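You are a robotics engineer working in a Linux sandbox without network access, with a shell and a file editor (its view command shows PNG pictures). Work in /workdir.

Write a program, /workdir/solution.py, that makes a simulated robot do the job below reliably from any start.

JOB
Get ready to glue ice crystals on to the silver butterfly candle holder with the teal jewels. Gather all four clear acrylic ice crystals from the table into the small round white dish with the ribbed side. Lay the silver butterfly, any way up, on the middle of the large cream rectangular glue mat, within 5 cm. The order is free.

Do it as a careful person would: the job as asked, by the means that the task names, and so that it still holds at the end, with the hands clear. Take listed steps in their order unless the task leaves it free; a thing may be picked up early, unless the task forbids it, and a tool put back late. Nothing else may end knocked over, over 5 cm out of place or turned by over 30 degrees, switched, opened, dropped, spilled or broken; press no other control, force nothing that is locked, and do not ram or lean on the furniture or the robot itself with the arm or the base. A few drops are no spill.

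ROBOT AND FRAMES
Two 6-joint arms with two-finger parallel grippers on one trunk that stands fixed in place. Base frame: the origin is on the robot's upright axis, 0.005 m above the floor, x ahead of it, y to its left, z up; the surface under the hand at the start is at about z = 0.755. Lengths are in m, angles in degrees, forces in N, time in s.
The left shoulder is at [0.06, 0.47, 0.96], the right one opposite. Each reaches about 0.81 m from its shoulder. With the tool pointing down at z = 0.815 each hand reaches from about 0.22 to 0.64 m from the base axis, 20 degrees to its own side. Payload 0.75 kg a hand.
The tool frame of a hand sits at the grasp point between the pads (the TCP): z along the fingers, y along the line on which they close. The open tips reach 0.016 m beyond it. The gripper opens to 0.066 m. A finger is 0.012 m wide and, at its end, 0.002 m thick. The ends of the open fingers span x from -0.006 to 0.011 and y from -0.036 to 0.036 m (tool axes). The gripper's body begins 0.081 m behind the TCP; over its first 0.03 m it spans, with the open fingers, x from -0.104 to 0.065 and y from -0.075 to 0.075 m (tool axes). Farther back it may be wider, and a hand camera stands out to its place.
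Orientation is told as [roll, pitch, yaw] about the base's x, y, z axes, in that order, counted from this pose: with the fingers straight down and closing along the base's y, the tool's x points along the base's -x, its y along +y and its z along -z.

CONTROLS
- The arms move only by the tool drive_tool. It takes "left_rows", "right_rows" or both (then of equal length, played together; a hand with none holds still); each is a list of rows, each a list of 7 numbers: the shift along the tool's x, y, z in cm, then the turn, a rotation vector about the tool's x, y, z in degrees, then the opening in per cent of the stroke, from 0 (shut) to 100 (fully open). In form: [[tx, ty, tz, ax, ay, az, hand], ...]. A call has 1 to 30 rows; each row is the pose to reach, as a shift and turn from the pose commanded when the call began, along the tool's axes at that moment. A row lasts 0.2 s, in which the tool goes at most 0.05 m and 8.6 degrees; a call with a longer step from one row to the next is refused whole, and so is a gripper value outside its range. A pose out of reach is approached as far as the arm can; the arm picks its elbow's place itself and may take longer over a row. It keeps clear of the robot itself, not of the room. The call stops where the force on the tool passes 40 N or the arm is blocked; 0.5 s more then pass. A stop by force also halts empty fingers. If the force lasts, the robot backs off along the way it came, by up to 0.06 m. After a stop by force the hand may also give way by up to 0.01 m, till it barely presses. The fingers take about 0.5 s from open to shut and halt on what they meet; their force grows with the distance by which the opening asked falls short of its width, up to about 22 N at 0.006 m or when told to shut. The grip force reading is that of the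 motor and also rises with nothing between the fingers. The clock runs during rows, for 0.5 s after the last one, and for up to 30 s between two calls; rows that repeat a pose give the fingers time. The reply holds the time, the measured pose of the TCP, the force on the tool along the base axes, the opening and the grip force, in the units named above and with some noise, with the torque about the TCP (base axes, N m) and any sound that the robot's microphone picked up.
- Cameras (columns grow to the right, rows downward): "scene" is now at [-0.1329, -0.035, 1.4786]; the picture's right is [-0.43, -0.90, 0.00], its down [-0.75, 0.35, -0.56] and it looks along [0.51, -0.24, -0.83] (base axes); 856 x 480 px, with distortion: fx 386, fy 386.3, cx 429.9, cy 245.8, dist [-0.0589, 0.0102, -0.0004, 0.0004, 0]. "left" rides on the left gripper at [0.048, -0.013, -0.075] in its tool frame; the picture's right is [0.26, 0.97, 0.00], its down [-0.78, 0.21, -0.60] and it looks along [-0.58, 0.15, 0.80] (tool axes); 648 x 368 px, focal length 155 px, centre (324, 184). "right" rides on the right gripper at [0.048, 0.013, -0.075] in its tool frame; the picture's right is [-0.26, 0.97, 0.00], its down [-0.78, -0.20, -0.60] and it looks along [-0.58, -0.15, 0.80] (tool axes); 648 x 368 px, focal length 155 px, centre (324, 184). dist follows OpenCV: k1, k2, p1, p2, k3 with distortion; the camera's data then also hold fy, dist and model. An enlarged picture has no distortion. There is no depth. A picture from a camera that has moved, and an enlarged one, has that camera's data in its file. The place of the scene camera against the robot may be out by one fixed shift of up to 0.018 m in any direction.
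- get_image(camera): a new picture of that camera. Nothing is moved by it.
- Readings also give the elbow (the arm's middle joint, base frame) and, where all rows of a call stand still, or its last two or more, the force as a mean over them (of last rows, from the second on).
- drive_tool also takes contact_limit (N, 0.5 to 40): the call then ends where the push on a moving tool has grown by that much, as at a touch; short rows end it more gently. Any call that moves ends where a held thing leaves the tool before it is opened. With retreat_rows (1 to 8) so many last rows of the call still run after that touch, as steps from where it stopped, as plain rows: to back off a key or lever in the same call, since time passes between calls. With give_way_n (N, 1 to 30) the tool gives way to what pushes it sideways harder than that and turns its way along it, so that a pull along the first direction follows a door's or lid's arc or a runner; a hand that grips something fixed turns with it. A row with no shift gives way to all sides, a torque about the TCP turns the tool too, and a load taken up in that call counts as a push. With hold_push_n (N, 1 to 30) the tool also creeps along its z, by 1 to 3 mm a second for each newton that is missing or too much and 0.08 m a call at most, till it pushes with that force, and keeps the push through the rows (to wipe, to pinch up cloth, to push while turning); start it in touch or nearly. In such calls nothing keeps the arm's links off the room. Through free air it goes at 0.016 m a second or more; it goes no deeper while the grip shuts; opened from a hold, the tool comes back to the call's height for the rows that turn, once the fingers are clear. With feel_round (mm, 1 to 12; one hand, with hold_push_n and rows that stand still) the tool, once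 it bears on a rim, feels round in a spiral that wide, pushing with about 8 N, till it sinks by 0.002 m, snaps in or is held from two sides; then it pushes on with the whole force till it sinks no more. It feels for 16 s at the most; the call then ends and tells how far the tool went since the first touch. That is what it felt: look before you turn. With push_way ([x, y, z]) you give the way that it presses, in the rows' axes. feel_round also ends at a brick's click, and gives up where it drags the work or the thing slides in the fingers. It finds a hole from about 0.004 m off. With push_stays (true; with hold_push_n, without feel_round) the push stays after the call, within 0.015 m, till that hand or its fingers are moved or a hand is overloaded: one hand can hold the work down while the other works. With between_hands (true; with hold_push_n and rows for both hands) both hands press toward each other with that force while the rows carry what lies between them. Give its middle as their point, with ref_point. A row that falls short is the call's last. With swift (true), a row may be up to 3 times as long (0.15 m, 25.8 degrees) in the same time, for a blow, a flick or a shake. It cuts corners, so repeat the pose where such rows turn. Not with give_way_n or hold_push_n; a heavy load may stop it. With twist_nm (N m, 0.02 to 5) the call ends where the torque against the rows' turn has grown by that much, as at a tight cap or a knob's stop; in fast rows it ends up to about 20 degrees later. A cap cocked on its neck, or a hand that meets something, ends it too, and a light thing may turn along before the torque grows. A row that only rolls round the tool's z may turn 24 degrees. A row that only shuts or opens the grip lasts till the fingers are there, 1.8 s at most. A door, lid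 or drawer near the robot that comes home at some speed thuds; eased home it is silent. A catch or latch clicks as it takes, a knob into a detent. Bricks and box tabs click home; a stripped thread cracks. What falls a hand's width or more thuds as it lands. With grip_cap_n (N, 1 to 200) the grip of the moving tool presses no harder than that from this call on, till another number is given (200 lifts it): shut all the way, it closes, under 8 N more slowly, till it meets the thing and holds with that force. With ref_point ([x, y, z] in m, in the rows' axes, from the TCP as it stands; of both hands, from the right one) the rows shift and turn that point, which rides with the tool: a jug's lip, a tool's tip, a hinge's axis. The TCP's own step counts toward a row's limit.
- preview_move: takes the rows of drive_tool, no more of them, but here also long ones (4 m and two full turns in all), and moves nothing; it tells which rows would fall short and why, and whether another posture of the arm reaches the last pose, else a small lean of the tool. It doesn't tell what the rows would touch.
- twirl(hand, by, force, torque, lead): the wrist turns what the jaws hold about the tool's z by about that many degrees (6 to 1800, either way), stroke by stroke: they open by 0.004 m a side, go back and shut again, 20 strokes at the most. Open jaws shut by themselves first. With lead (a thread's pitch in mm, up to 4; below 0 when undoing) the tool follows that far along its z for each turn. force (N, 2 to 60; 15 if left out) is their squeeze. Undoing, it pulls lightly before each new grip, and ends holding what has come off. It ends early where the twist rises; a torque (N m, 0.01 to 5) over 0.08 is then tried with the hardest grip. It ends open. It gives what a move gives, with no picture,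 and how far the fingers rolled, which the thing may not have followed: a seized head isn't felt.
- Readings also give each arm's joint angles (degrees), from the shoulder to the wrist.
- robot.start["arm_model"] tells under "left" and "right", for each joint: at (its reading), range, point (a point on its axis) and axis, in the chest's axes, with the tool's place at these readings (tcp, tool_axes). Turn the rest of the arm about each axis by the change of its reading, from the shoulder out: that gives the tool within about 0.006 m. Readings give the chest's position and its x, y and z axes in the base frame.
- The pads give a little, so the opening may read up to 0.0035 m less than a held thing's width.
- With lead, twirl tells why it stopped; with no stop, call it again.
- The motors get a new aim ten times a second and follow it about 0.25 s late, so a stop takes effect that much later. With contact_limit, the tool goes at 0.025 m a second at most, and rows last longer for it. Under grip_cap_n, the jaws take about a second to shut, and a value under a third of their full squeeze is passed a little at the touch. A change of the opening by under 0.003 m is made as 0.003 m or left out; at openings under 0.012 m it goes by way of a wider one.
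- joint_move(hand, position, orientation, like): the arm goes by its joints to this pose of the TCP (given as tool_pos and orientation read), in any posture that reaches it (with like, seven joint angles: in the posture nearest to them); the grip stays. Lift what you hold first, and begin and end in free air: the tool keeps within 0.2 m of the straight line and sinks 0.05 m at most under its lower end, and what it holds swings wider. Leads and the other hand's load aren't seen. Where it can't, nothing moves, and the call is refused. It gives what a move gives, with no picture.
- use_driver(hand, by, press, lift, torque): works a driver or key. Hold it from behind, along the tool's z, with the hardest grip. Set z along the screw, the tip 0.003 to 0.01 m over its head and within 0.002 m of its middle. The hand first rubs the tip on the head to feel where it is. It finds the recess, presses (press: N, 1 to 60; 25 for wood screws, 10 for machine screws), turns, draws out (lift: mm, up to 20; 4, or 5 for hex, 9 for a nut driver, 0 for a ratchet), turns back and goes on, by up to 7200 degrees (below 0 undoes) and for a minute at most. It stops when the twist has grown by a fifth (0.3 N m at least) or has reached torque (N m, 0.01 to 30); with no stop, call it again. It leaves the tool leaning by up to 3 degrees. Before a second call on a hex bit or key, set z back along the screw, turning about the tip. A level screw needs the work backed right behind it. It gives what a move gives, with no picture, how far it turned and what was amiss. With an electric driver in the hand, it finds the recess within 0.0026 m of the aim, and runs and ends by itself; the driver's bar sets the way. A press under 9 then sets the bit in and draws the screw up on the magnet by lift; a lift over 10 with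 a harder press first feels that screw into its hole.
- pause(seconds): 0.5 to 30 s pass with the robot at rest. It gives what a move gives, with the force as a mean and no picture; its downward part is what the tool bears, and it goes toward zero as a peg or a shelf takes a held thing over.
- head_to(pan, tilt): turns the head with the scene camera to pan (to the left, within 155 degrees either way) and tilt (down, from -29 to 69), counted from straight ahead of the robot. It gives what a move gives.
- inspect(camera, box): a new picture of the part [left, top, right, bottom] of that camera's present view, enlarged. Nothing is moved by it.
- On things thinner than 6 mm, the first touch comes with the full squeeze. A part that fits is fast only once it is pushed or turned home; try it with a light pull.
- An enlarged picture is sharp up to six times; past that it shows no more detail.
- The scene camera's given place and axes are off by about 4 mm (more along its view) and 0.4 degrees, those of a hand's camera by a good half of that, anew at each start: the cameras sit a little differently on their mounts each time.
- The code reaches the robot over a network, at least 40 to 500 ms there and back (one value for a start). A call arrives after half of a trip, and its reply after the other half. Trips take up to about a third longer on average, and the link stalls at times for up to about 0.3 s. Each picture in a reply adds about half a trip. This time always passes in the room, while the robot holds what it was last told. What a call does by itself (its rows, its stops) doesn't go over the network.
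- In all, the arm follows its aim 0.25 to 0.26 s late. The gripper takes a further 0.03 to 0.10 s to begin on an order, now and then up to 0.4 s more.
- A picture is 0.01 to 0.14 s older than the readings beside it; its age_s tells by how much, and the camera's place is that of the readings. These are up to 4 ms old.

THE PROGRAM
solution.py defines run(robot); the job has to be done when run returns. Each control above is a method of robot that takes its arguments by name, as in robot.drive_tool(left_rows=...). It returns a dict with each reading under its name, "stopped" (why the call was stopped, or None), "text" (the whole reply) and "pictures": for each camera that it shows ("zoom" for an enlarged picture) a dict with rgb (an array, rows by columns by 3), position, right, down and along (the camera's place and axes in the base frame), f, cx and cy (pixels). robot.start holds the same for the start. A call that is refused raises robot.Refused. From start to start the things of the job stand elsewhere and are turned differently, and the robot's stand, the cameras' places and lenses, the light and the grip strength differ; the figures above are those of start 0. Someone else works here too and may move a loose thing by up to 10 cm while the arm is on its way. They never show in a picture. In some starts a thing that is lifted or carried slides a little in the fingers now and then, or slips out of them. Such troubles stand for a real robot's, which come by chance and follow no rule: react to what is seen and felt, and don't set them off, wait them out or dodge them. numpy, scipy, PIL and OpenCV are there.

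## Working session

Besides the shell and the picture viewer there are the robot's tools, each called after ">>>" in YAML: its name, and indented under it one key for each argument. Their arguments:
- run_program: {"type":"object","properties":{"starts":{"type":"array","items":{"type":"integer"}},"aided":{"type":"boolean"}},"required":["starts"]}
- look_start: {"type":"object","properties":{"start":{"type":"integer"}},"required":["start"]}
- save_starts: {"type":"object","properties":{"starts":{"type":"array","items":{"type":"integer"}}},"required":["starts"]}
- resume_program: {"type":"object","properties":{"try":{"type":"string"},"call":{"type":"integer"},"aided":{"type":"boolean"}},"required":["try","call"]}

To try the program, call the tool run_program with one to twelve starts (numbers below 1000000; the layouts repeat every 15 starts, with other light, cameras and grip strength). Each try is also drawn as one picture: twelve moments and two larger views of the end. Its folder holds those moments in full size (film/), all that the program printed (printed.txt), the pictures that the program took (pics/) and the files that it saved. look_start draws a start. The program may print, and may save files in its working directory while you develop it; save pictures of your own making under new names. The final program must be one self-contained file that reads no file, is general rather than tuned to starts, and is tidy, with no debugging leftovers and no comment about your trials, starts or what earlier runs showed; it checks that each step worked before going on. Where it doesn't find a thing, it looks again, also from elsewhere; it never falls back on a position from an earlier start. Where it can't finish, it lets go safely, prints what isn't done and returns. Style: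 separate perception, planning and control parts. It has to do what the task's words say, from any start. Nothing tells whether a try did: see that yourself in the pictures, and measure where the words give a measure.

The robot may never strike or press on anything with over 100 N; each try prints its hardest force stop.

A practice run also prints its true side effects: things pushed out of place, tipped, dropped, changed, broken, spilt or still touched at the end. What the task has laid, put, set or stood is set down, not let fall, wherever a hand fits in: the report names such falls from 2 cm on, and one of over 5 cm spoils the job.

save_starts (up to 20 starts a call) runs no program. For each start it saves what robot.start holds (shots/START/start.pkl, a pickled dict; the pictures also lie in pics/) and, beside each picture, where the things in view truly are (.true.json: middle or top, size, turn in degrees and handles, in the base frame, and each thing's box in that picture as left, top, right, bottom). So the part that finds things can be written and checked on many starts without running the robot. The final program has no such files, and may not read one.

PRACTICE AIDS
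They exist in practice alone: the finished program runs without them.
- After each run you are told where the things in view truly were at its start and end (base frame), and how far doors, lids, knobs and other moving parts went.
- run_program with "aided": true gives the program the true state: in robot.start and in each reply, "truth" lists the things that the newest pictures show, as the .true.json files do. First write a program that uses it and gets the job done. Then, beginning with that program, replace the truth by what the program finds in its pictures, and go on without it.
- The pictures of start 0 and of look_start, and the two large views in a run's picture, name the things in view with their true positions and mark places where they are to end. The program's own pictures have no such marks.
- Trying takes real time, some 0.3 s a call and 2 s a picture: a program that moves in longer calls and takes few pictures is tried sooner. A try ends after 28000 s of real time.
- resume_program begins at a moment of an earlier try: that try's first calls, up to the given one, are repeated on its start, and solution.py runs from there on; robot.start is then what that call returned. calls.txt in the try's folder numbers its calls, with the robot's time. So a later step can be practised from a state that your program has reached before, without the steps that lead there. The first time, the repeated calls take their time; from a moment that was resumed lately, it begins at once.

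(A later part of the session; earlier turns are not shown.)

View /workdir/tmp/a.png

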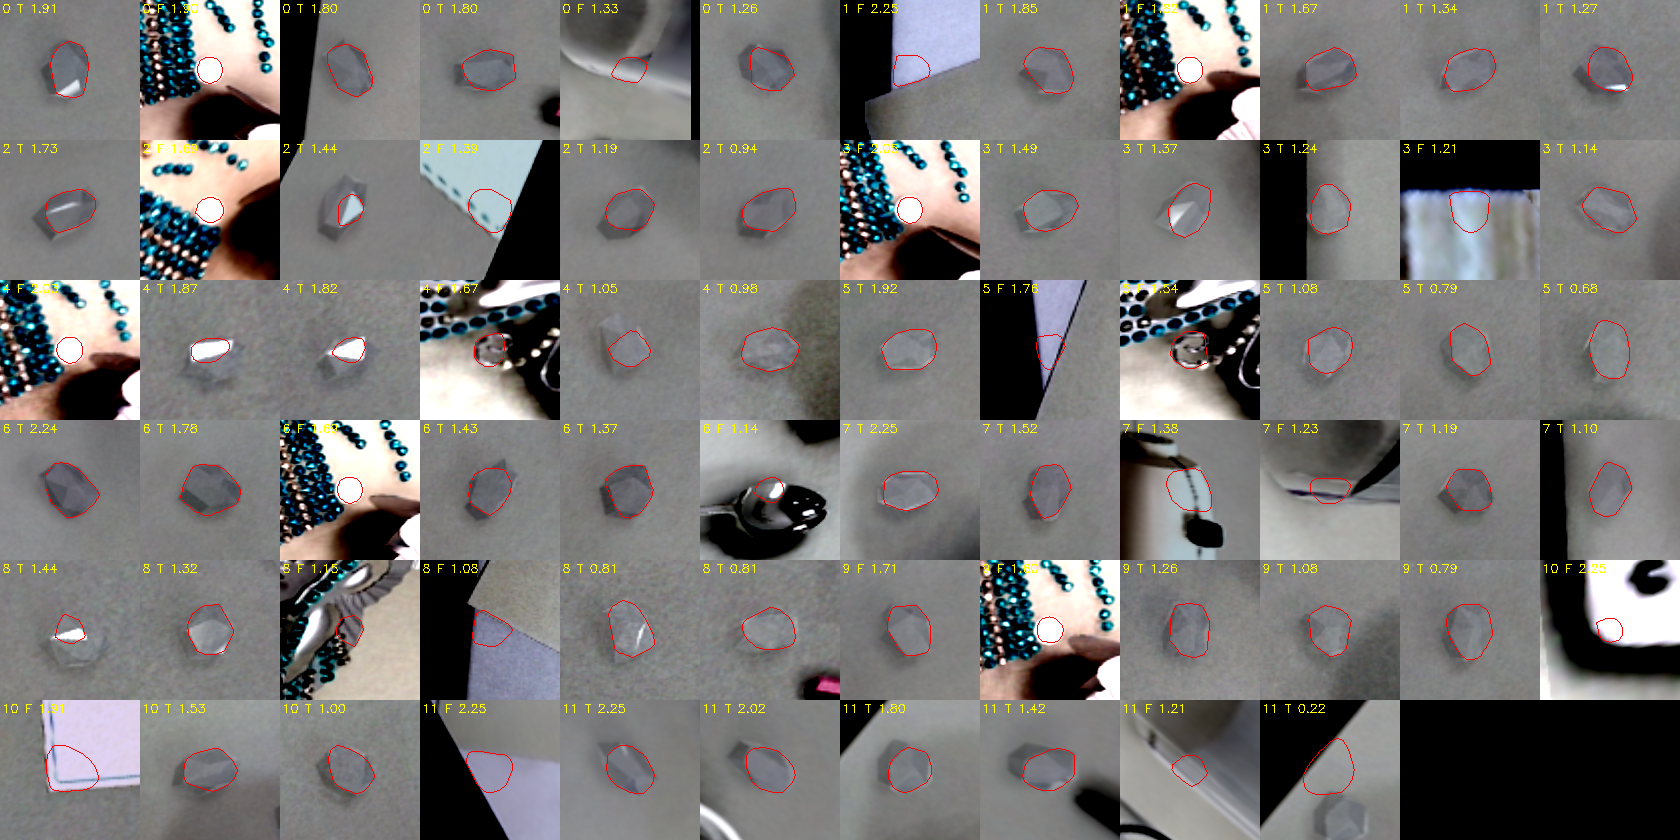

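```bash
cd /workdir && ls -la . src dev runs && cat src/00_head.py src/10_picture.py
```

```text
.:
total 44
drwxr-xr-x  9 agent agent 4096 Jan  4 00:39 .
drwxr-xr-x 22 root  root  4096 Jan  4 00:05 ..
drwxr-xr-x  2 agent agent 4096 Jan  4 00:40 dev
drwxr-xr-x  2 agent agent 4096 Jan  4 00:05 pics
drwxr-xr-x 21 agent agent 4096 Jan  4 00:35 runs
drwxr-xr-x 17 agent agent 4096 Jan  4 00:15 shots
-rw-r--r--  1 agent agent 5273 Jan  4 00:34 solution.py
drwxr-xr-x  2 agent agent 4096 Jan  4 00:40 src
drwxr-xr-x  3 agent agent 4096 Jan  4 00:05 start0
drwxr-xr-x  2 agent agent 4096 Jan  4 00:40 tmp

dev:
total 68
drwxr-xr-x 2 agent agent 4096 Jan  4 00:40 .
drwxr-xr-x 9 agent agent 4096 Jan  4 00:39 ..
-rw-r--r-- 1 agent agent  482 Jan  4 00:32 data.py
-rw-r--r-- 1 agent agent  676 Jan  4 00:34 kin0.py
-rw-r--r-- 1 agent agent 3362 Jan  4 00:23 lib0.py
-rw-r--r-- 1 agent agent  585 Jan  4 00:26 mont.py
-rw-r--r-- 1 agent agent  982 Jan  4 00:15 ov.py
-rw-r--r-- 1 agent agent  681 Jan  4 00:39 per.py
-rw-r--r-- 1 agent agent 4947 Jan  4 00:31 survey0.py
-rw-r--r-- 1 agent agent 1428 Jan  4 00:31 t1.py
-rw-r--r-- 1 agent agent  860 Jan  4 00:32 t2.py
-rw-r--r-- 1 agent agent 1648 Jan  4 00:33 t3.py
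-rw-r--r-- 1 agent agent 3745 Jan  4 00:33 t4.py
-rw-r--r-- 1 agent agent 1293 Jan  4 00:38 t5.py
-rw-r--r-- 1 agent agent 1084 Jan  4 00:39 t6.py
-rw-r--r-- 1 agent agent 1437 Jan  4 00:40 t7.py

runs:
total 84
drwxr-xr-x 21 agent agent 4096 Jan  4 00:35 .
drwxr-xr-x  9 agent agent 4096 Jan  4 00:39 ..
drwxr-xr-x  4 agent agent 4096 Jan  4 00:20 002_start0
drwxr-xr-x  4 agent agent 4096 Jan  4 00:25 003_start1
drwxr-xr-x  4 agent agent 4096 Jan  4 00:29 004_start0
drwxr-xr-x  4 agent agent 4096 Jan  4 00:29 004_start1
drwxr-xr-x  4 agent agent 4096 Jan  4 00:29 004_start10
drwxr-xr-x  4 agent agent 4096 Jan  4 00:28 004_start11
drwxr-xr-x  4 agent agent 4096 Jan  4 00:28 004_start2
drwxr-xr-x  4 agent agent 4096 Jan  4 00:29 004_start3
drwxr-xr-x  4 agent agent 4096 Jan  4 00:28 004_start4
drwxr-xr-x  4 agent agent 4096 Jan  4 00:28 004_start5
drwxr-xr-x  4 agent agent 4096 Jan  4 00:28 004_start6
drwxr-xr-x  4 agent agent 4096 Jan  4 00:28 004_start7
drwxr-xr-x  4 agent agent 4096 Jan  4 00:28 004_start8
drwxr-xr-x  4 agent agent 4096 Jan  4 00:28 004_start9
drwxr-xr-x  4 agent agent 4096 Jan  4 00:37 005_start1
drwxr-xr-x  4 agent agent 4096 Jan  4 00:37 005_start18
drwxr-xr-x  4 agent agent 4096 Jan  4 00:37 005_start24
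drwxr-xr-x  4 agent agent 4096 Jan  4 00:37 005_start26
drwxr-xr-x  4 agent agent 4096 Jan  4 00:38 005_start38

src:
total 44
drwxr-xr-x 2 agent agent 4096 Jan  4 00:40 .
drwxr-xr-x 9 agent agent 4096 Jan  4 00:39 ..
-rw-r--r-- 1 agent agent 2679 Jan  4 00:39 00_head.py
-rw-r--r-- 1 agent agent 5872 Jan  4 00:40 10_picture.py
-rw-r--r-- 1 agent agent 6374 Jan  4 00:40 11_crystal.py
-rw-r--r-- 1 agent agent 5868 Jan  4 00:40 12_dish_mat.py
-rw-r--r-- 1 agent agent 4307 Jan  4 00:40 13_butterfly.py
"""Gather four clear ice crystals into the ribbed dish and lay the butterfly on the glue mat.

The file has four parts: perception (pictures to places), planning (places to hand poses),
control (hand poses to robot calls) and the job that ties them together. Lengths are in metres
and angles in radians unless a name says otherwise.
"""
from dataclasses import dataclass, field, replace

import cv2
import numpy as np
from scipy import ndimage
from scipy.optimize import least_squares
from scipy.spatial.transform import Rotation

UP = np.array([0.0, 0.0, 1.0])
NOMINAL_TABLE = 0.755

CRYSTAL_COUNT = 4
CRYSTAL_HEIGHT = 0.014
CRYSTAL_RADIUS = 0.014
DISH_HEIGHT = 0.046
DISH_FLOOR = 0.008
DISH_RADIUS = 0.0445
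DISH_BORE = 0.0385
MAT_SIZE = (0.24, 0.19)

# The butterfly's own frame: origin in the middle of its round foot, x toward the jewelled
# body, y along the span, z from the foot toward the feelers.
FOOT_RADIUS = 0.0425
BUTTERFLY_MIDDLE = np.array([0.0, 0.0, 0.053])
BODY_JEWELS = np.linspace([33.5, 0, 6.6], [33.5, 0, 57.6], 10) / 1000
WING_JEWELS = np.array([
    [28.7, 9.3, 60.7], [26.9, 13.2, 65.7], [25.1, 17.0, 70.6], [23.1, 20.8, 75.3],
    [21.4, 24.9, 79.9], [19.5, 28.5, 84.7], [18.0, 33.1, 89.3], [15.8, 37.4, 93.2],
    [13.7, 41.9, 96.4], [11.7, 46.8, 99.0], [9.3, 52.2, 101.1], [7.1, 57.4, 103.2],
    [4.4, 62.5, 105.2], [16.1, 36.8, 62.3], [13.6, 42.0, 63.7], [11.6, 47.3, 66.1],
    [8.9, 52.6, 68.0], [14.8, 39.6, 78.9], [12.5, 44.3, 81.7], [10.9, 49.6, 85.0],
    [8.2, 54.3, 88.3]]) / 1000
JEWELS = np.vstack([BODY_JEWELS, WING_JEWELS, WING_JEWELS * [1, -1, 1]])
JEWEL_NORMALS = np.repeat([[1, 0, 0], [0.91, 0.41, 0], [0.91, -0.41, 0]],
                          [len(BODY_JEWELS), len(WING_JEWELS), len(WING_JEWELS)], axis=0)


def unit(vector):
    vector = np.asarray(vector, float)
    return vector / np.linalg.norm(vector, axis=-1, keepdims=True)


def wrap(angle):
    return (angle + np.pi) % (2 * np.pi) - np.pi


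def heading(vector):
    return np.arctan2(vector[1], vector[0])


def flat_distance(a, b):
    return np.linalg.norm(np.asarray(a)[..., :2] - np.asarray(b)[..., :2], axis=-1)


def at_height(point, z):
    return np.array([point[0], point[1], z])


def circle(count):
    angles = np.arange(count) * 2 * np.pi / count
    return np.stack([np.cos(angles), np.sin(angles), np.zeros(count)], axis=1)


def about_z(angle):
    c, s = np.cos(angle), np.sin(angle)
    return np.array([[c, -s, 0], [s, c, 0], [0, 0, 1]])


def about_y(angle):
    c, s = np.cos(angle), np.sin(angle)
    return np.array([[c, 0, s], [0, 1, 0], [-s, 0, c]])


def turned(rotation_vector):
    return Rotation.from_rotvec(rotation_vector).as_matrix()


# ----------------------------------------------------------------------------------------------
# Perception
# ----------------------------------------------------------------------------------------------

@dataclass
class Picture:
    """An image with its camera; the rows of axes are the picture's right, down and along."""
    rgb: np.ndarray
    position: np.ndarray
    axes: np.ndarray
    focal: np.ndarray
    centre: np.ndarray
    distortion: np.ndarray = field(default_factory=lambda: np.zeros(5))

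    @classmethod
    def from_reply(cls, data):
        return cls(np.asarray(data["rgb"], np.float32), np.array(data["position"], float),
                   np.array([data["right"], data["down"], data["along"]], float),
                   np.array([data["f"], data.get("fy", data["f"])], float),
                   np.array([data["cx"], data["cy"]], float) - 0.5,
                   np.array(data.get("dist", np.zeros(5)), float))

    @property
    def size(self):
        return np.array(self.rgb.shape[1::-1])

    def project(self, points):
        """Pixels of points in the base frame; points out of view land far outside."""
        local = (np.asarray(points) - self.position) @ self.axes.T
        plane = local[..., :2] / np.maximum(local[..., 2:], 1e-4)
        if self.distortion.any():
            k1, k2, p1, p2, k3 = self.distortion
            x, y = plane[..., :1], plane[..., 1:]
            r2 = np.minimum(x * x + y * y, 4.0)
            plane = (plane * (1 + k1 * r2 + k2 * r2 ** 2 + k3 * r2 ** 3 + 2 * (p2 * x + p1 * y))
                     + r2 * [p2, p1])
        return np.clip(plane * self.focal + self.centre, -3e4, 3e4)

    def rays(self, pixels):
        plane = (np.asarray(pixels, float) - self.centre) / self.focal
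        if self.distortion.any():
            plane = cv2.undistortPoints(plane.reshape(-1, 1, 2), np.eye(3),
                                        self.distortion).reshape(plane.shape)
        return plane @ self.axes[:2] + self.axes[2]

    def on_level(self, pixels, z):
        """Where the rays through the pixels meet the level plane at height z."""
        rays = self.rays(pixels)
        return self.position + rays * (z - self.position[2]) / np.minimum(rays[..., 2:], -1e-3)

    def scale_at(self, point):
        """Pixels per metre at a point."""
        return self.focal[0] / max((point - self.position) @ self.axes[2], 0.02)

    def shows(self, points, margin=0):
        pixels = self.project(points)
        return np.all((pixels >= margin) & (pixels < self.size - margin), axis=-1)

    def overhead(self, middle, extent, step):
        """The same view with the camera turned straight down: step metres a pixel at the
        height of middle. What lies outside the view is black."""
        size = np.round(np.broadcast_to(extent, 2) / step).astype(int)
        axes = np.diag([1.0, -1.0, -1.0])
        offset = axes @ (middle - self.position) / step
        view = Picture(None, self.position, axes, np.full(2, offset[2]),
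                       (size - 1) / 2 - offset[:2])
        pixels = np.stack(np.meshgrid(np.arange(size[0]), np.arange(size[1])), axis=-1)
        source = self.project(view.on_level(pixels, middle[2])).astype(np.float32)
        smooth = blur(self.rgb, np.clip(0.35 * step * self.scale_at(middle), 0.1, 3))
        view.rgb = cv2.remap(smooth, source, None, cv2.INTER_LINEAR)
        view.rgb[np.any((source < 0) | (source > self.size - 1), axis=-1)] = 0
        return view


def blur(image, sigma):
    return cv2.GaussianBlur(np.asarray(image, np.float32), (0, 0), float(sigma))


def masked_blur(image, mask, sigma):
    return blur(image * mask, sigma) / np.maximum(blur(mask, sigma), 1e-3)


def sample(image, pixels):
    """Interpolated values of a one-channel image; zero outside it."""
    return ndimage.map_coordinates(image, [pixels[..., 1], pixels[..., 0]], order=1)


def peaks(score, spacing, least, count):
    """Pixels of the highest local maxima, best first."""
    rows, columns = np.nonzero((score == ndimage.maximum_filter(score, spacing)) & (score > least))
    order = np.argsort(-score[rows, columns])[:count]
    return np.stack([columns[order], rows[order]], axis=1).astype(float)


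def local_median(image, window):
    small = cv2.resize(image, None, fx=11 / window, fy=11 / window, interpolation=cv2.INTER_AREA)
    filtered = ndimage.median_filter(small, 11, mode="reflect")
    return cv2.resize(filtered, image.shape[::-1], interpolation=cv2.INTER_LINEAR)


def light_and_blue(rgb):
    """Log brightness and log blue-to-warm ratio; their local differences ignore the exposure."""
    logs = np.log(rgb + 2)
    return logs.mean(axis=2), logs[..., 2] - 0.7 * logs[..., 0] - 0.3 * logs[..., 1]


def stitch(overview, tiles, low, high, step):
    """Blend enlarged parts of the overview into one overhead picture between two corners."""
    size = np.round((high - low)[:2] / step).astype(int)
    whole = overview.overhead((low + high) / 2, size * step, step)
    total = whole.rgb * 1e-3
    weights = np.full(total.shape[:2], 1e-3, np.float32)
    for tile in tiles:
        corners = np.array([[0, 0], [1, 0], [1, 1], [0, 1]]) * (tile.size - 1)
        warp = cv2.getPerspectiveTransform(
            np.float32(corners), np.float32(whole.project(tile.position + tile.rays(corners))))
        ramps = [np.minimum(np.arange(n), np.arange(n)[::-1]).clip(0, 60) / 60 for n in tile.size]
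        weight = cv2.warpPerspective(np.float32(np.outer(ramps[1], ramps[0])), warp, size)
        part = cv2.warpPerspective(blur(tile.rgb, 0.5), warp, size)
        inside = weight > 0.5
        if inside.any():
            gain = np.median((whole.rgb[inside] + 1) / (part[inside] + 1), axis=0)
            total += part * gain * weight[..., None]
            weights += weight
    return replace(whole, rgb=total / weights[..., None])
```

```bash
cd /workdir && cat src/11_crystal.py src/12_dish_mat.py src/13_butterfly.py
```

```text
@dataclass
class Crystal:
    position: np.ndarray
    outline: np.ndarray
    score: float
    clutter: np.ndarray = field(default_factory=lambda: np.zeros((0, 3)))
    info: dict = None  #DEV

    def width_along(self, direction):
        return np.ptp(self.outline @ direction)


def ramp(value, bad, good):
    """0 at bad and beyond, 1 at good and beyond."""
    return float(np.clip((value - bad) / (good - bad), 0, 1))


def best_loop(evidence):
    """For each spoke (row) the radius (column) of the smooth closed curve with most evidence."""
    rows, columns = evidence.shape
    total, came_from = np.full(columns + 4, -np.inf), []
    total[2:-2] = 0
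    sources = np.arange(5)[:, None] + np.arange(columns)
    bending = 0.05 * (np.arange(5)[:, None] - 2) ** 2
    for row in np.vstack([evidence] * 3):
        options = total[sources] - bending
        came_from.append(sources[0] + options.argmax(axis=0) - 2)
        total[2:-2] = options.max(axis=0) + row
    path = [total.argmax() - 2]
    for step in came_from[:0:-1]:
        path.append(step[path[-1]])
    return np.array(path[::-1][rows:2 * rows])


class CrystalFinder:
    """Finds crystals in an overhead picture. A clear crystal shows as a slightly bluer patch
    with a faint but sharp outline, in calm surroundings."""
    SPOKES = circle(60)[:, :2]
    RADII_MM = np.arange(0, 30, 0.5)

    def __init__(self, view, table):
        self.view, self.level = view, table + CRYSTAL_HEIGHT / 2
        self.mm = mm = view.scale_at(at_height(view.position, self.level)) / 1000
        light, blue = light_and_blue(view.rgb)
        self.seen = view.rgb.any(axis=2)
        self.shade = blur(light, 0.7 * mm) - local_median(light, 56 * mm)
        tint = blur(blue, 1.2 * mm) - local_median(blue, 56 * mm)
        plain = ((light > np.percentile(light, 90) - 0.9) & self.seen
                 & (self.shade > -0.2) & (tint > -0.06) & (tint < 0.15))
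        self.plain = cv2.erode(np.float32(plain), np.ones((int(3 * mm) | 1,) * 2))
        self.blue = masked_blur(blue, self.plain, 0.9 * mm)
        fine = (masked_blur(light, self.plain, max(0.5 * mm, 0.7))
                - masked_blur(light, self.plain, 1.4 * mm))
        self.slope_v, self.slope_u = np.gradient(fine * mm) * cv2.erode(self.plain, np.ones((5, 5)))
        self.sharp = np.hypot(self.slope_u, self.slope_v)
        self.grain = max(np.median(self.sharp[plain]), 8e-4) if plain.any() else 1.0

    def find(self, count):
        """The crystals among the count most promising spots, best first."""
        cue = self.blue + 4 * np.minimum(self.sharp, 0.006)
        promise = (masked_blur(cue, self.plain, 5.5 * self.mm)
                   - masked_blur(cue, self.plain, 13 * self.mm))
        promise *= blur(self.plain, 6 * self.mm) > 0.75
        spots = peaks(promise, int(15 * self.mm), 0.0015, count)
        found = []
        for crystal in sorted(map(self.examine, spots), key=lambda c: -c.score):
            if crystal.score > 0 and all(flat_distance(crystal.position, other.position) > 0.016
                                         for other in found):
                found.append(crystal)
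        return found

    def surroundings(self, values, plain):
        """The values that the bare surface would have, carried inward from a ring around."""
        ring = plain & (self.RADII_MM > 17) & (self.RADII_MM < 24)
        if not ring.any():
            return values
        overall = np.median(values[ring])
        weight = ndimage.gaussian_filter1d(ring.sum(axis=1).astype(float), 2, mode="wrap")
        excess = ndimage.gaussian_filter1d(((values - overall) * ring).sum(axis=1), 2, mode="wrap")
        return overall + np.outer(excess / (weight + 1), np.minimum(self.RADII_MM / 14, 1))

    def trace(self, grid):
        """The outline's index along each spoke."""
        plain, blue = sample(self.plain, grid) > 0.9, sample(self.blue, grid)
        edge = np.abs(sample(self.slope_u, grid) * self.SPOKES[:, :1]
                      + sample(self.slope_v, grid) * self.SPOKES[:, 1:])
        edge = np.tanh(np.maximum(edge / self.grain - 1, 0) / 2.5)
        tinted = np.tanh((blue - self.surroundings(blue, plain) - 0.007) / 0.007)
        step = np.tanh((np.roll(blue, 3, axis=1) - np.roll(blue, -3, axis=1)) / 0.015)
        enclosed = np.cumsum(np.where(plain, 0.09 * tinted + 0.2 * edge - 0.02, -0.2), axis=1)
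        evidence = enclosed + edge + 0.4 * step * np.roll(plain, -3, axis=1)
        first, last = np.searchsorted(self.RADII_MM, [5, 19])
        return first + best_loop(evidence[:, first:last])

    def examine(self, pixel):
        spokes = np.arange(len(self.SPOKES))
        for _ in range(3):
            grid = pixel + self.SPOKES[:, None] * self.RADII_MM[:, None] * self.mm
            border = self.trace(grid)
            outline = np.float32(grid[spokes, border])
            moments = cv2.moments(cv2.convexHull(outline))
            pixel = np.array([moments["m10"], moments["m01"]]) / moments["m00"]
        crystal = Crystal(self.view.on_level(pixel, self.level),
                          self.view.on_level(outline, self.level), 0.0)
        plain, blue = sample(self.plain, grid) > 0.9, sample(self.blue, grid)
        sharp, shade = sample(self.sharp, grid), sample(self.shade, grid)
        beyond = self.RADII_MM - self.RADII_MM[border, None]
        inside, ring = beyond < -1, (beyond > 3.5) & (beyond < 10)
        around = ring & plain
        if around.sum() < 0.45 * ring.sum() or plain[inside].mean() < 0.85:
            return crystal
        tint = np.median(blue[inside]) - np.median(blue[around])
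        edge = np.percentile(ndimage.maximum_filter1d(sharp, 3)[spokes, border], 40)
        unrest = np.percentile(sharp[around], 90)
        area = moments["m00"] / self.mm ** 2
        crystal.score = (ramp(tint, 0.0, 0.012) * ramp(edge / unrest, 0.9, 2.2)
                         * ramp(unrest / self.grain, 7, 3)
                         * ramp(area, 170, 290) * ramp(area, 800, 600)
                         * ramp(abs(np.percentile(shade[inside], 30)), 0.16, 0.08))
        crystal.info = dict(tint=tint, eu=edge / unrest, ug=unrest / self.grain, area=area, shade=np.percentile(shade[inside], 30), ring=around.sum() / ring.sum(), grain=self.grain, spread=np.std(blue[around]), inn=np.median(sharp[inside]) / self.grain)  #DEV
        return crystal


@dataclass
class Dish:
    rim: np.ndarray
    score: float


def correlate_points(image, offsets):
    """For each pixel, the mean of the image at the given offsets from it."""
    reach = int(np.abs(offsets).max()) + 2
    kernel = np.zeros((2 * reach + 1,) * 2, np.float32)
    cells = np.round(offsets + reach).astype(int)
    np.add.at(kernel, (cells[:, 1], cells[:, 0]), 1 / len(offsets))
    return cv2.filter2D(np.float32(image), -1, kernel, borderType=cv2.BORDER_CONSTANT)


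def rim_candidates(view, level, radii, count):
    """Middles and radii (in pixels) of thin bright rings in an overhead picture."""
    mm = view.scale_at(at_height(view.position, level)) / 1000
    light, blue = light_and_blue(blur(view.rgb, 0.8 * mm))
    usual = np.median(blue[light >= np.percentile(light, 60)])
    white = (np.abs(blue - usual) < 0.15) & (light > np.percentile(light, 90) - 1.0)
    ridges = []
    for direction in circle(24)[:12, :2]:
        dx, dy = np.round(4.5 * mm * direction).astype(int)
        ahead, behind = (light - np.roll(light, (s * dy, s * dx), axis=(0, 1)) for s in (-1, 1))
        ahead, behind = np.clip(ahead / 0.08, -1, 1), np.clip(behind / 0.08, -1, 1)
        ridges += [(direction, white * (0.7 * behind + 0.3 * np.abs(ahead))),
                   (-direction, white * (0.7 * ahead + 0.3 * np.abs(behind)))]
    scores = np.zeros((len(radii),) + light.shape, np.float32)
    for score, radius in zip(scores, radii):
        for direction, ridge in ridges:
            dx, dy = np.round(radius * 1000 * mm * direction).astype(int)
            score += np.roll(ridge, (-dy, -dx), axis=(0, 1)) / len(ridges)
    return [(pixel, radii[scores[:, int(pixel[1]), int(pixel[0])].argmax()])
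            for pixel in peaks(scores.max(axis=0), int(20 * mm), 0.2, count)]


def fit_rim(picture, guess, sway):
    """Fit the dish's rim to a picture. The rim's size fixes its distance; sway is how far the
    camera may be turned from where it is read."""
    light, _ = light_and_blue(blur(picture.rgb, max(0.0005 * picture.scale_at(guess), 0.6)))
    floor = np.percentile(light, 90) - 1.1
    spokes = circle(90)
    radius = (DISH_RADIUS + DISH_BORE) / 2

    def ring(x, radii):
        return guess + x[:3] + (spokes @ turned([x[3], x[4], 0]).T)[:, None] * radii[..., None]

    x = np.zeros(5)
    for window in (0.005, 0.003, 0.0015):
        radii = radius + np.arange(-window, window + 1e-6, 0.00025)
        inner, top_in, top_out, outer = (sample(light, picture.project(ring(x, radii + d)))
                                         for d in (-0.0042, -0.0018, 0.0018, 0.0042))
        contrast = 0.6 * np.tanh((top_in - inner) / 0.1) + 0.4 * np.tanh(np.abs(top_out - outer) / 0.1)
        visible = np.minimum(inner, outer).min(axis=1) > floor
        good = visible & (contrast.max(axis=1) > 0.3)
        if good.sum() < 25:
            return Dish(guess, 0.0)
        rays = ring(x, radii[contrast.argmax(axis=1), None])[good, 0] - picture.position

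        def misfit(x):
            normal, middle = turned([x[3], x[4], 0])[:, 2], guess + x[:3] - picture.position
            hits = rays * ((middle @ normal) / (rays @ normal))[:, None]
            return np.r_[(np.linalg.norm(hits - middle, axis=1) - radius) / 0.0006,
                         x[2] / sway[1], x[3:] / sway[0]]

        x = least_squares(misfit, x, loss="soft_l1", x_scale=[0.01] * 3 + [0.1] * 2).x
    agreeing = np.sum(np.abs(misfit(x)[:-3]) < 1.5)
    return Dish(guess + x[:3], agreeing / max(visible.sum(), 60))


def find_dish(view, table):
    """The dish in an overhead picture from the distant scene camera."""
    level = table + DISH_HEIGHT
    radius = (DISH_RADIUS + DISH_BORE) / 2
    light, _ = light_and_blue(blur(view.rgb, 1))
    dishes = []
    for pixel, _ in rim_candidates(view, level, [radius], 8):
        dish = fit_rim(view, view.on_level(pixel, level), (0.002, 0.0005))
        top, well = (sample(light, view.project(dish.rim + r * circle(60))) for r in (radius, 0.028))
        dish.info = (dish.score, np.percentile(top - well, 20))  #DEV
        dish.score *= ramp(np.percentile(top - well, 20), 0.0, 0.1)
        dishes.append(dish)
    find_dish.all = dishes  #DEV
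    return max((d for d in dishes if d.score > 0.6), key=lambda d: d.score, default=None)


@dataclass
class Mat:
    middle: np.ndarray
    score: float


def find_mat(view, table):
    """The rectangle of the mat's size that is yellower than the table along its sides."""
    step = 0.003
    corners = view.on_level([[0, 0], view.size - 1], table)
    view = view.overhead(corners.mean(axis=0), np.abs(corners[1] - corners[0])[:2], step)
    light, blue = light_and_blue(blur(view.rgb, 0.8))
    bright = light > np.percentile(light, 90) - 0.6
    best = Mat(None, 0.0)
    for yaw in np.radians(np.arange(0, 180, 3)):
        sides = []
        for k in range(4):
            outward, along = about_z(yaw + k * np.pi / 2)[:2, :2].T
            dx, dy = np.round(3 * outward).astype(int)
            (blue_in, light_in, bright_in), (blue_out, light_out, _) = (
                [np.roll(image, (s * dy, s * dx), axis=(0, 1)) for image in (blue, light, bright)]
                for s in (1, -1))
            edge = (np.clip((blue_out - blue_in) / 0.06, -1, 1) * bright_in
                    * (np.abs(light_in - light_out) < 0.45))
            run = np.linspace(-0.45, 0.45, 40)[:, None] * MAT_SIZE[1 - k % 2]
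            sides.append(correlate_points(edge, (outward * MAT_SIZE[k % 2] / 2 + run * along) / step))
        score = np.tensordot([0.2, 0.4, 0.25, 0.15], np.sort(sides, axis=0), 1)
        if score.max() > best.score:
            row, column = np.unravel_index(score.argmax(), score.shape)
            best = Mat(view.on_level([column, row], table), score.max())
            find_mat.map = score  #DEV
    return best if best.score > 0.42 else None


@dataclass
class Butterfly:
    """The butterfly's pose: the middle of its foot and, as columns, its own axes."""
    origin: np.ndarray
    axes: np.ndarray
    score: float = 0.0

    def place_of(self, points):
        return self.origin + points @ self.axes.T

    @property
    def middle(self):
        return self.place_of(BUTTERFLY_MIDDLE)


BUTTERFLY_HULL = np.vstack([FOOT_RADIUS * circle(36), JEWELS - [0.002, 0, -0.002]])
RESTING_AXES = [about_y(np.radians(113)) @ about_z(np.pi), np.eye(3)]


def teal_mask(rgb):
    smooth = blur(rgb, 0.7)
    grey = smooth.mean(axis=2)
    white = np.median(smooth[grey >= np.percentile(grey, 70)], axis=0) + 1
    red, green, blue = np.moveaxis(smooth / white, 2, 0)
    return np.float32((np.minimum(green, blue) - red) / (green + blue + 0.3) > 0.065)


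class ButterflyFinder:
    """Finds the butterfly by matching the pattern of its teal jewels."""

    def __init__(self, picture, near):
        self.picture = picture
        self.mm = picture.scale_at(near) / 1000
        self.teal = teal_mask(picture.rgb)

    def response(self, width_mm):
        """Close to 1 on rows of jewels, 0 on plain or solid teal areas, negative beside rows."""
        sigma = width_mm * self.mm
        band = blur(self.teal, sigma) - blur(self.teal, 2 * sigma + 1.5 * self.mm)
        return np.clip(band / (0.75 / (1 + width_mm)), -0.5, 1)

    def match(self, response, origins, axes):
        """The score of each pose; jewels that face away from the camera count little."""
        points = origins[:, None] + JEWELS @ axes.transpose(0, 2, 1)
        facing = np.sum(JEWEL_NORMALS @ axes.transpose(0, 2, 1)
                        * unit(self.picture.position - points), axis=2)
        weights = np.clip(2.5 * facing + 0.25, 0, 1)
        hits = sample(response, self.picture.project(points))
        return np.sum(weights * hits, axis=1) / np.maximum(weights.sum(axis=1), 30)

    def resting_guesses(self, table, count):
        """The best matches among poses in which the butterfly rests on the table."""
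        response = self.response(2.5)
        anchors = peaks(blur(response, self.mm), max(int(2 * self.mm), 2), 0.3, 1500)
        if not len(anchors):
            return []
        guesses = []
        for rest in RESTING_AXES:
            height = table - (BUTTERFLY_HULL @ rest[2]).min()
            for yaw in np.radians(np.arange(0, 360, 6)):
                axes = about_z(yaw) @ rest
                origins = np.vstack([self.picture.on_level(anchors, height + jewel[2]) - jewel
                                     for jewel in JEWELS[[1, 5, 8, 17, 38]] @ axes.T])
                scores = self.match(response, origins, axes[None])
                guesses.append(Butterfly(origins[scores.argmax()], axes, scores.max()))
        return sorted(guesses, key=lambda guess: -guess.score)[:count]

    def refine(self, guesses, sway):
        """Random search about each guess; sway is how far tilt and height may be off."""
        random = np.random.default_rng(0)
        spread = np.array([0.005, 0.005, sway[1], sway[0], sway[0], 0.07])
        pivot = JEWELS.mean(axis=0)
        responses = [self.response(width) for width in (3.0, 1.8, 1.0)]
        results = []
        for guess in guesses:
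            mean, covariance = np.zeros(6), np.eye(6)
            for response in responses:
                for _ in range(8):
                    tries = random.multivariate_normal(mean, covariance, 250)
                    axes = turned(tries[:, 3:] * spread[3:]) @ guess.axes
                    origins = guess.place_of(pivot) + tries[:, :3] * spread[:3] - axes @ pivot
                    scores = (self.match(response, origins, axes)
                              - 0.004 * np.sum(tries[:, 2:5] ** 2, axis=1))
                    elite = np.argsort(-scores)[:30]
                    mean = tries[elite].mean(axis=0)
                    covariance = 0.3 * covariance + 0.9 * np.cov(tries[elite].T) + 1e-5 * np.eye(6)
            axes = turned(mean[3:] * spread[3:]) @ guess.axes
            origin = guess.place_of(pivot) + mean[:3] * spread[:3] - axes @ pivot
            results.append(Butterfly(origin, axes, scores[elite[0]]))
        self.results = results  #DEV
        return max(results, key=lambda result: result.score, default=None)
```

```bash
cd /workdir && cat dev/lib0.py dev/kin0.py dev/per.py dev/t6.py dev/t7.py dev/data.py dev/mont.py
```

```text
import numpy as np, cv2, pickle, time, json
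from scipy.spatial.transform import Rotation as Rot
DOWN=np.diag([-1.,1.,-1.])
def unit(v): v=np.asarray(v,float); return v/np.linalg.norm(v)
def rpy2R(a): return Rot.from_euler('xyz',a,degrees=True).as_matrix()@DOWN
def R2rpy(R): return Rot.from_matrix(R@DOWN).as_euler('xyz',degrees=True)
def proj(p, P):
    d=np.array(P,float)-p['position']; z=d@p['along']; x=d@p['right']/z; y=d@p['down']/z
    if 'dist' in p:
        k1,k2,p1,p2,k3=p['dist']; r=x*x+y*y; s=1+k1*r+k2*r*r+k3*r**3
        x,y=x*s+2*p1*x*y+p2*(r+2*x*x), y*s+p1*(r+2*y*y)+2*p2*x*y
    return np.stack([p['cx']+p['f']*x, p['cy']+p.get('fy',p['f'])*y],-1)
def frame(z,y):
    z=unit(z); y=unit(np.asarray(y,float)-z*(z@y)); return np.stack([np.cross(y,z),y,z],1)
class Kin:
    def __init__(s,m,chest):
        s.m={k:np.array(v,float) for k,v in m.items()}; s.c=np.array(chest)
    def fk(s,q):
        m=s.m; p=m['tcp'].copy(); R=m['tool_axes'].T.copy()
        for j in (6,5,4,3,1,0):
            Q=Rot.from_rotvec(unit(m['axis'][j])*np.radians(q[j]-m['at'][j])).as_matrix()
            p=m['point'][j]+Q@(p-m['point'][j]); R=Q@R
        return p+s.c,R
    def ik(s,p,R,q0):
        from scipy.optimize import least_squares
        def f(x):
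            a,B=s.fk(np.insert(x,2,0)); return np.r_[(a-p)*5,Rot.from_matrix(B@R.T).as_rotvec()]
        r=least_squares(f,np.delete(q0,2)); return np.insert(r.x,2,0)
class Arm:
    def __init__(s,robot,side):
        s.robot=robot; s.side=side; s.kin=Kin(robot.start['arm_model'][side],robot.start['chest position'])
        s.sh=s.kin.m['point'][1]+s.kin.c
        s.read(robot.start); s.cp=s.p.copy(); s.cR=s.R.copy(); s.open=100
    def read(s,r):
        k=s.side; s.r=r; s.p=np.array(r[k+'_tool_pos']); s.R=rpy2R(r[k+'_orientation']); s.q=np.array(r[k+'_joint angles']); s.F=np.array(r[k+'_ft_force']); s.w=r[k+'_grip_width']; s.gf=r[k+'_grasp_force']
    def log(s,tag=''):
        qc=s.kin.ik(s.cp,s.cR,s.q)
        print(tag,s.side,'t',s.r['time_s'],'cmd',s.cp.round(4),'err mm',((s.p-s.cp)*1000).round(1),'rot',Rot.from_matrix(s.R@s.cR.T).as_rotvec(degrees=True).round(1),'dq',np.delete(s.q-qc,2).round(2),'F',s.F,'w',s.w,s.gf,s.r['stopped'])
    def jump(s,p,R,**kw):
        r=s.robot.joint_move(hand=s.side,position=[float(v) for v in p],orientation=[float(v) for v in R2rpy(R)],**kw); s.cp=np.array(p,float); s.cR=R; s.read(r); return r
    def go(s,p=None,R=None,open=None,step=0.03,turn=7,hold=0,**kw):
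        p=s.cp if p is None else np.array(p,float); R=s.cR if R is None else R
        if open is not None: s.open=open
        d=s.cR.T@(p-s.cp); w=Rot.from_matrix(s.cR.T@R).as_rotvec(degrees=True)
        n=int(max(1,np.ceil(np.linalg.norm(d)/step),np.ceil(np.linalg.norm(w)/turn))); n=min(n,30-hold)
        rows=[[float(v) for v in np.r_[d*100*min(1,i/n),w*min(1,i/n),s.open]] for i in range(1,n+1+hold)]
        r=s.robot.drive_tool(**{s.side+'_rows':rows},**kw); s.cp=p; s.cR=R; s.read(r); return r
def zoom_at(robot,cam,pic,P,k):
    u,v=proj(pic,P); H,W=pic['rgb'].shape[:2]; w=W/2/k;h=H/2/k
    u=np.clip(u,w,W-w); v=np.clip(v,h,H-h)
    return robot.inspect(camera=cam,box=[int(round(u-w)),int(round(v-h)),int(round(u+w)),int(round(v+h))])
def things(r,key): return [t for t in r['truth'] if key in t['name'] and 'centre' in t]
np.set_printoptions(suppress=True,linewidth=200)
def rz(a): c,s=np.cos(a),np.sin(a); return np.array([[c,-s,0],[s,c,0],[0,0,1]])
def ry(a): c,s=np.cos(a),np.sin(a); return np.array([[c,0,s],[0,1,0],[-s,0,c]])
L1,L2,L3=0.3059,0.3,0.1997
def fk(sh,q):
    A=rz(q[0]); F=A@ry(q[1]+q[2]); R=F@rz(q[3])@ry(q[4])@rz(q[5])
    return sh+L1*(A@ry(q[1]))[:,2]+L2*F[:,2]+L3*R[:,2],R
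def ik(sh,p,R):
    w=p-L3*R[:,2]-sh; d=np.linalg.norm(w); e=np.arccos(np.clip((d*d-L1*L1-L2*L2)/(2*L1*L2),-1,1))
    az=np.arctan2(w[1],w[0]); a=np.arctan2(np.hypot(w[0],w[1]),w[2])-np.arctan2(L2*np.sin(e),L1+L2*np.cos(e))
    M=(rz(az)@ry(a+e)).T@R
    return np.array([az,a,e,np.arctan2(M[1,2],M[0,2]),np.arccos(M[2,2]),np.arctan2(M[2,1],-M[2,0])])
import glob,sys,time,pickle
sys.path.insert(0,'/workdir/dev')
import data
from mont import mont
exec(''.join(open(f).read() for f in sorted(glob.glob('/workdir/src/*.py'))))
np.set_printoptions(suppress=True,linewidth=200,precision=4)
def P(f): return Picture.from_reply(data.load(f))
def T(truth,k): return [t for t in truth if k in t['name'] and 'centre' in t]
def u8(rgb): return np.ascontiguousarray(np.clip(rgb,0,255).astype(np.uint8)[:,:,::-1])
def stretch(rgb,k=700):
    l=np.log(rgb+2); return u8(128+(l-np.median(l,(0,1)))*k)
def poly(im,uv,c=(0,0,255)): cv2.polylines(im,[np.int32(np.round(uv))],True,c,1)
def txt(im,s,y=12): cv2.putText(im,s,(2,y),0,0.4,(0,255,255),1)
from per import *
A=[]
for s in range(12):
    S=data.survey(f'runs/004_start{s}'); ov=P(S['scene']); tiles=[P(f) for f in S['tiles']]
    d=np.array(T(S['truth'],'butterfly')[0]['centre']); m=np.array(T(S['truth'],'crystal')[0]['centre']); c=at_height((d+m)/2,0.762)
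    t0=time.time(); W=stitch(ov,tiles,c-[.45,.6,0],c+[.45,.6,0],0.001); t1=time.time()
    pickle.dump(vars(W),open(f'tmp/W{s}.pkl','wb'))
    F=CrystalFinder(W,0.755).find(); tr=np.array([t['centre'] for t in T(S['truth'],'crystal')])
    print('==',s,len(F),'%.1f %.1f'%(t1-t0,time.time()-t1)); nf=0
    for c in F:
        ok=flat_distance(tr,c.position).min()<0.032 and c.score>0.2; nf+=not ok
        if ok or nf<3:
            print('T' if ok else ' F','%.2f'%c.score,' '.join(f'{k} {v:.3g}' for k,v in c.info.items())) if (not ok or c.score<1.6) and c.score>0.5 else 0
            v=W.overhead(c.position,0.07,0.0005); im=stretch(v.rgb,500); poly(im,v.project(c.outline)); txt(im,f'{s} {"T" if ok else "F"} {c.score:.2f}'); A.append(im)
cv2.imwrite('tmp/a.png',mont(A,12)); cv2.imwrite('tmp/b.png',u8(W.rgb))
from per import *
A=[];B=[]
for s in range(12):
    S=data.survey(f'runs/004_start{s}'); W=Picture(**pickle.load(open(f'tmp/W{s}.pkl','rb')))
    t0=time.time();F=CrystalFinder(W,0.755).find(200); tr=np.array([t['centre'] for t in T(S['truth'],'crystal')]); t1=time.time()
    d=find_dish(W,0.755); t2=time.time(); m=find_mat(W,0.755); t3=time.time()
    bf=ButterflyFinder(W,at_height(W.position,0.79)); g=bf.resting_guesses(0.755,4); b=bf.refine(g,(0.01,0.003)); t4=time.time()
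    tb=T(S['truth'],'butterfly')[0]; off=(b.middle-tb['centre'])
    e=lambda p,k:((p-T(S['truth'],k)[0]['centre']-off)[:2]*1000).round()
    print('==',s,'t %.1f %.1f %.1f %.1f'%(t1-t0,t2-t1,t3-t2,t4-t3),'bf',(off*1000).round(),'%.1f'%np.degrees(wrap(heading(b.axes[:,2])-np.radians(tb['yaw']+90))),np.round([r.score for r in bf.results],2),'dish',e(d.rim,'dish'),np.round(sorted([x.score for x in find_dish.all])[-2:],2),np.round(d.info,2),'mat',e(m.middle,'mat'),'%.2f'%m.score); nf=0
    for c in F:
        ok=flat_distance(tr+off,c.position).min()<0.012; nf+=not ok
        if ok or nf<3:
            if (not ok and c.score>0.2) or (ok and c.score<0.6): print('T' if ok else ' F','%.2f'%c.score,' '.join(f'{k} {v:.3g}' for k,v in c.info.items()))
            v=W.overhead(c.position,0.07,0.0005); im=stretch(v.rgb,500); poly(im,v.project(c.outline)); txt(im,f'{s} {"T" if ok else "F"} {c.score:.2f}'); A.append(im)
cv2.imwrite('tmp/a.png',mont(A,12))
import json,glob,cv2,numpy as np,os
def load(png):
    p=json.load(open(png[:-4]+'.json'))
    p={k:(np.array(v) if isinstance(v,list) else v) for k,v in p.items()}
    p['rgb']=cv2.imread(png)[:,:,::-1].copy(); p['file']=png; return p
def survey(d):
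    S=json.load(open(d+'/survey.json')); z=sorted(glob.glob(d+'/pics/*zoom.png')); n=len(S['tiles'])
    return dict(scene=sorted(glob.glob(d+'/pics/*scene.png'))[-1],tiles=z[:n],close=list(zip(S['close'],z[n:])),truth=S['truth'])
import sys,cv2,numpy as np
def mont(ims,cols,w=None):
    if w: ims=[cv2.resize(i,(w,int(i.shape[0]*w/i.shape[1])),interpolation=cv2.INTER_AREA) for i in ims]
    H=max(i.shape[0] for i in ims);W=max(i.shape[1] for i in ims)
    out=np.zeros((H*((len(ims)+cols-1)//cols),W*cols,3),np.uint8)
    for k,i in enumerate(ims):
        if i.ndim==2: i=np.dstack([i]*3)
        out[k//cols*H:k//cols*H+i.shape[0],k%cols*W:k%cols*W+i.shape[1]]=i
    return out
if __name__=='__main__':
    cv2.imwrite('tmp/a.png',mont([cv2.imread(f) for f in sys.argv[3:]],int(sys.argv[1]),int(sys.argv[2])))
```

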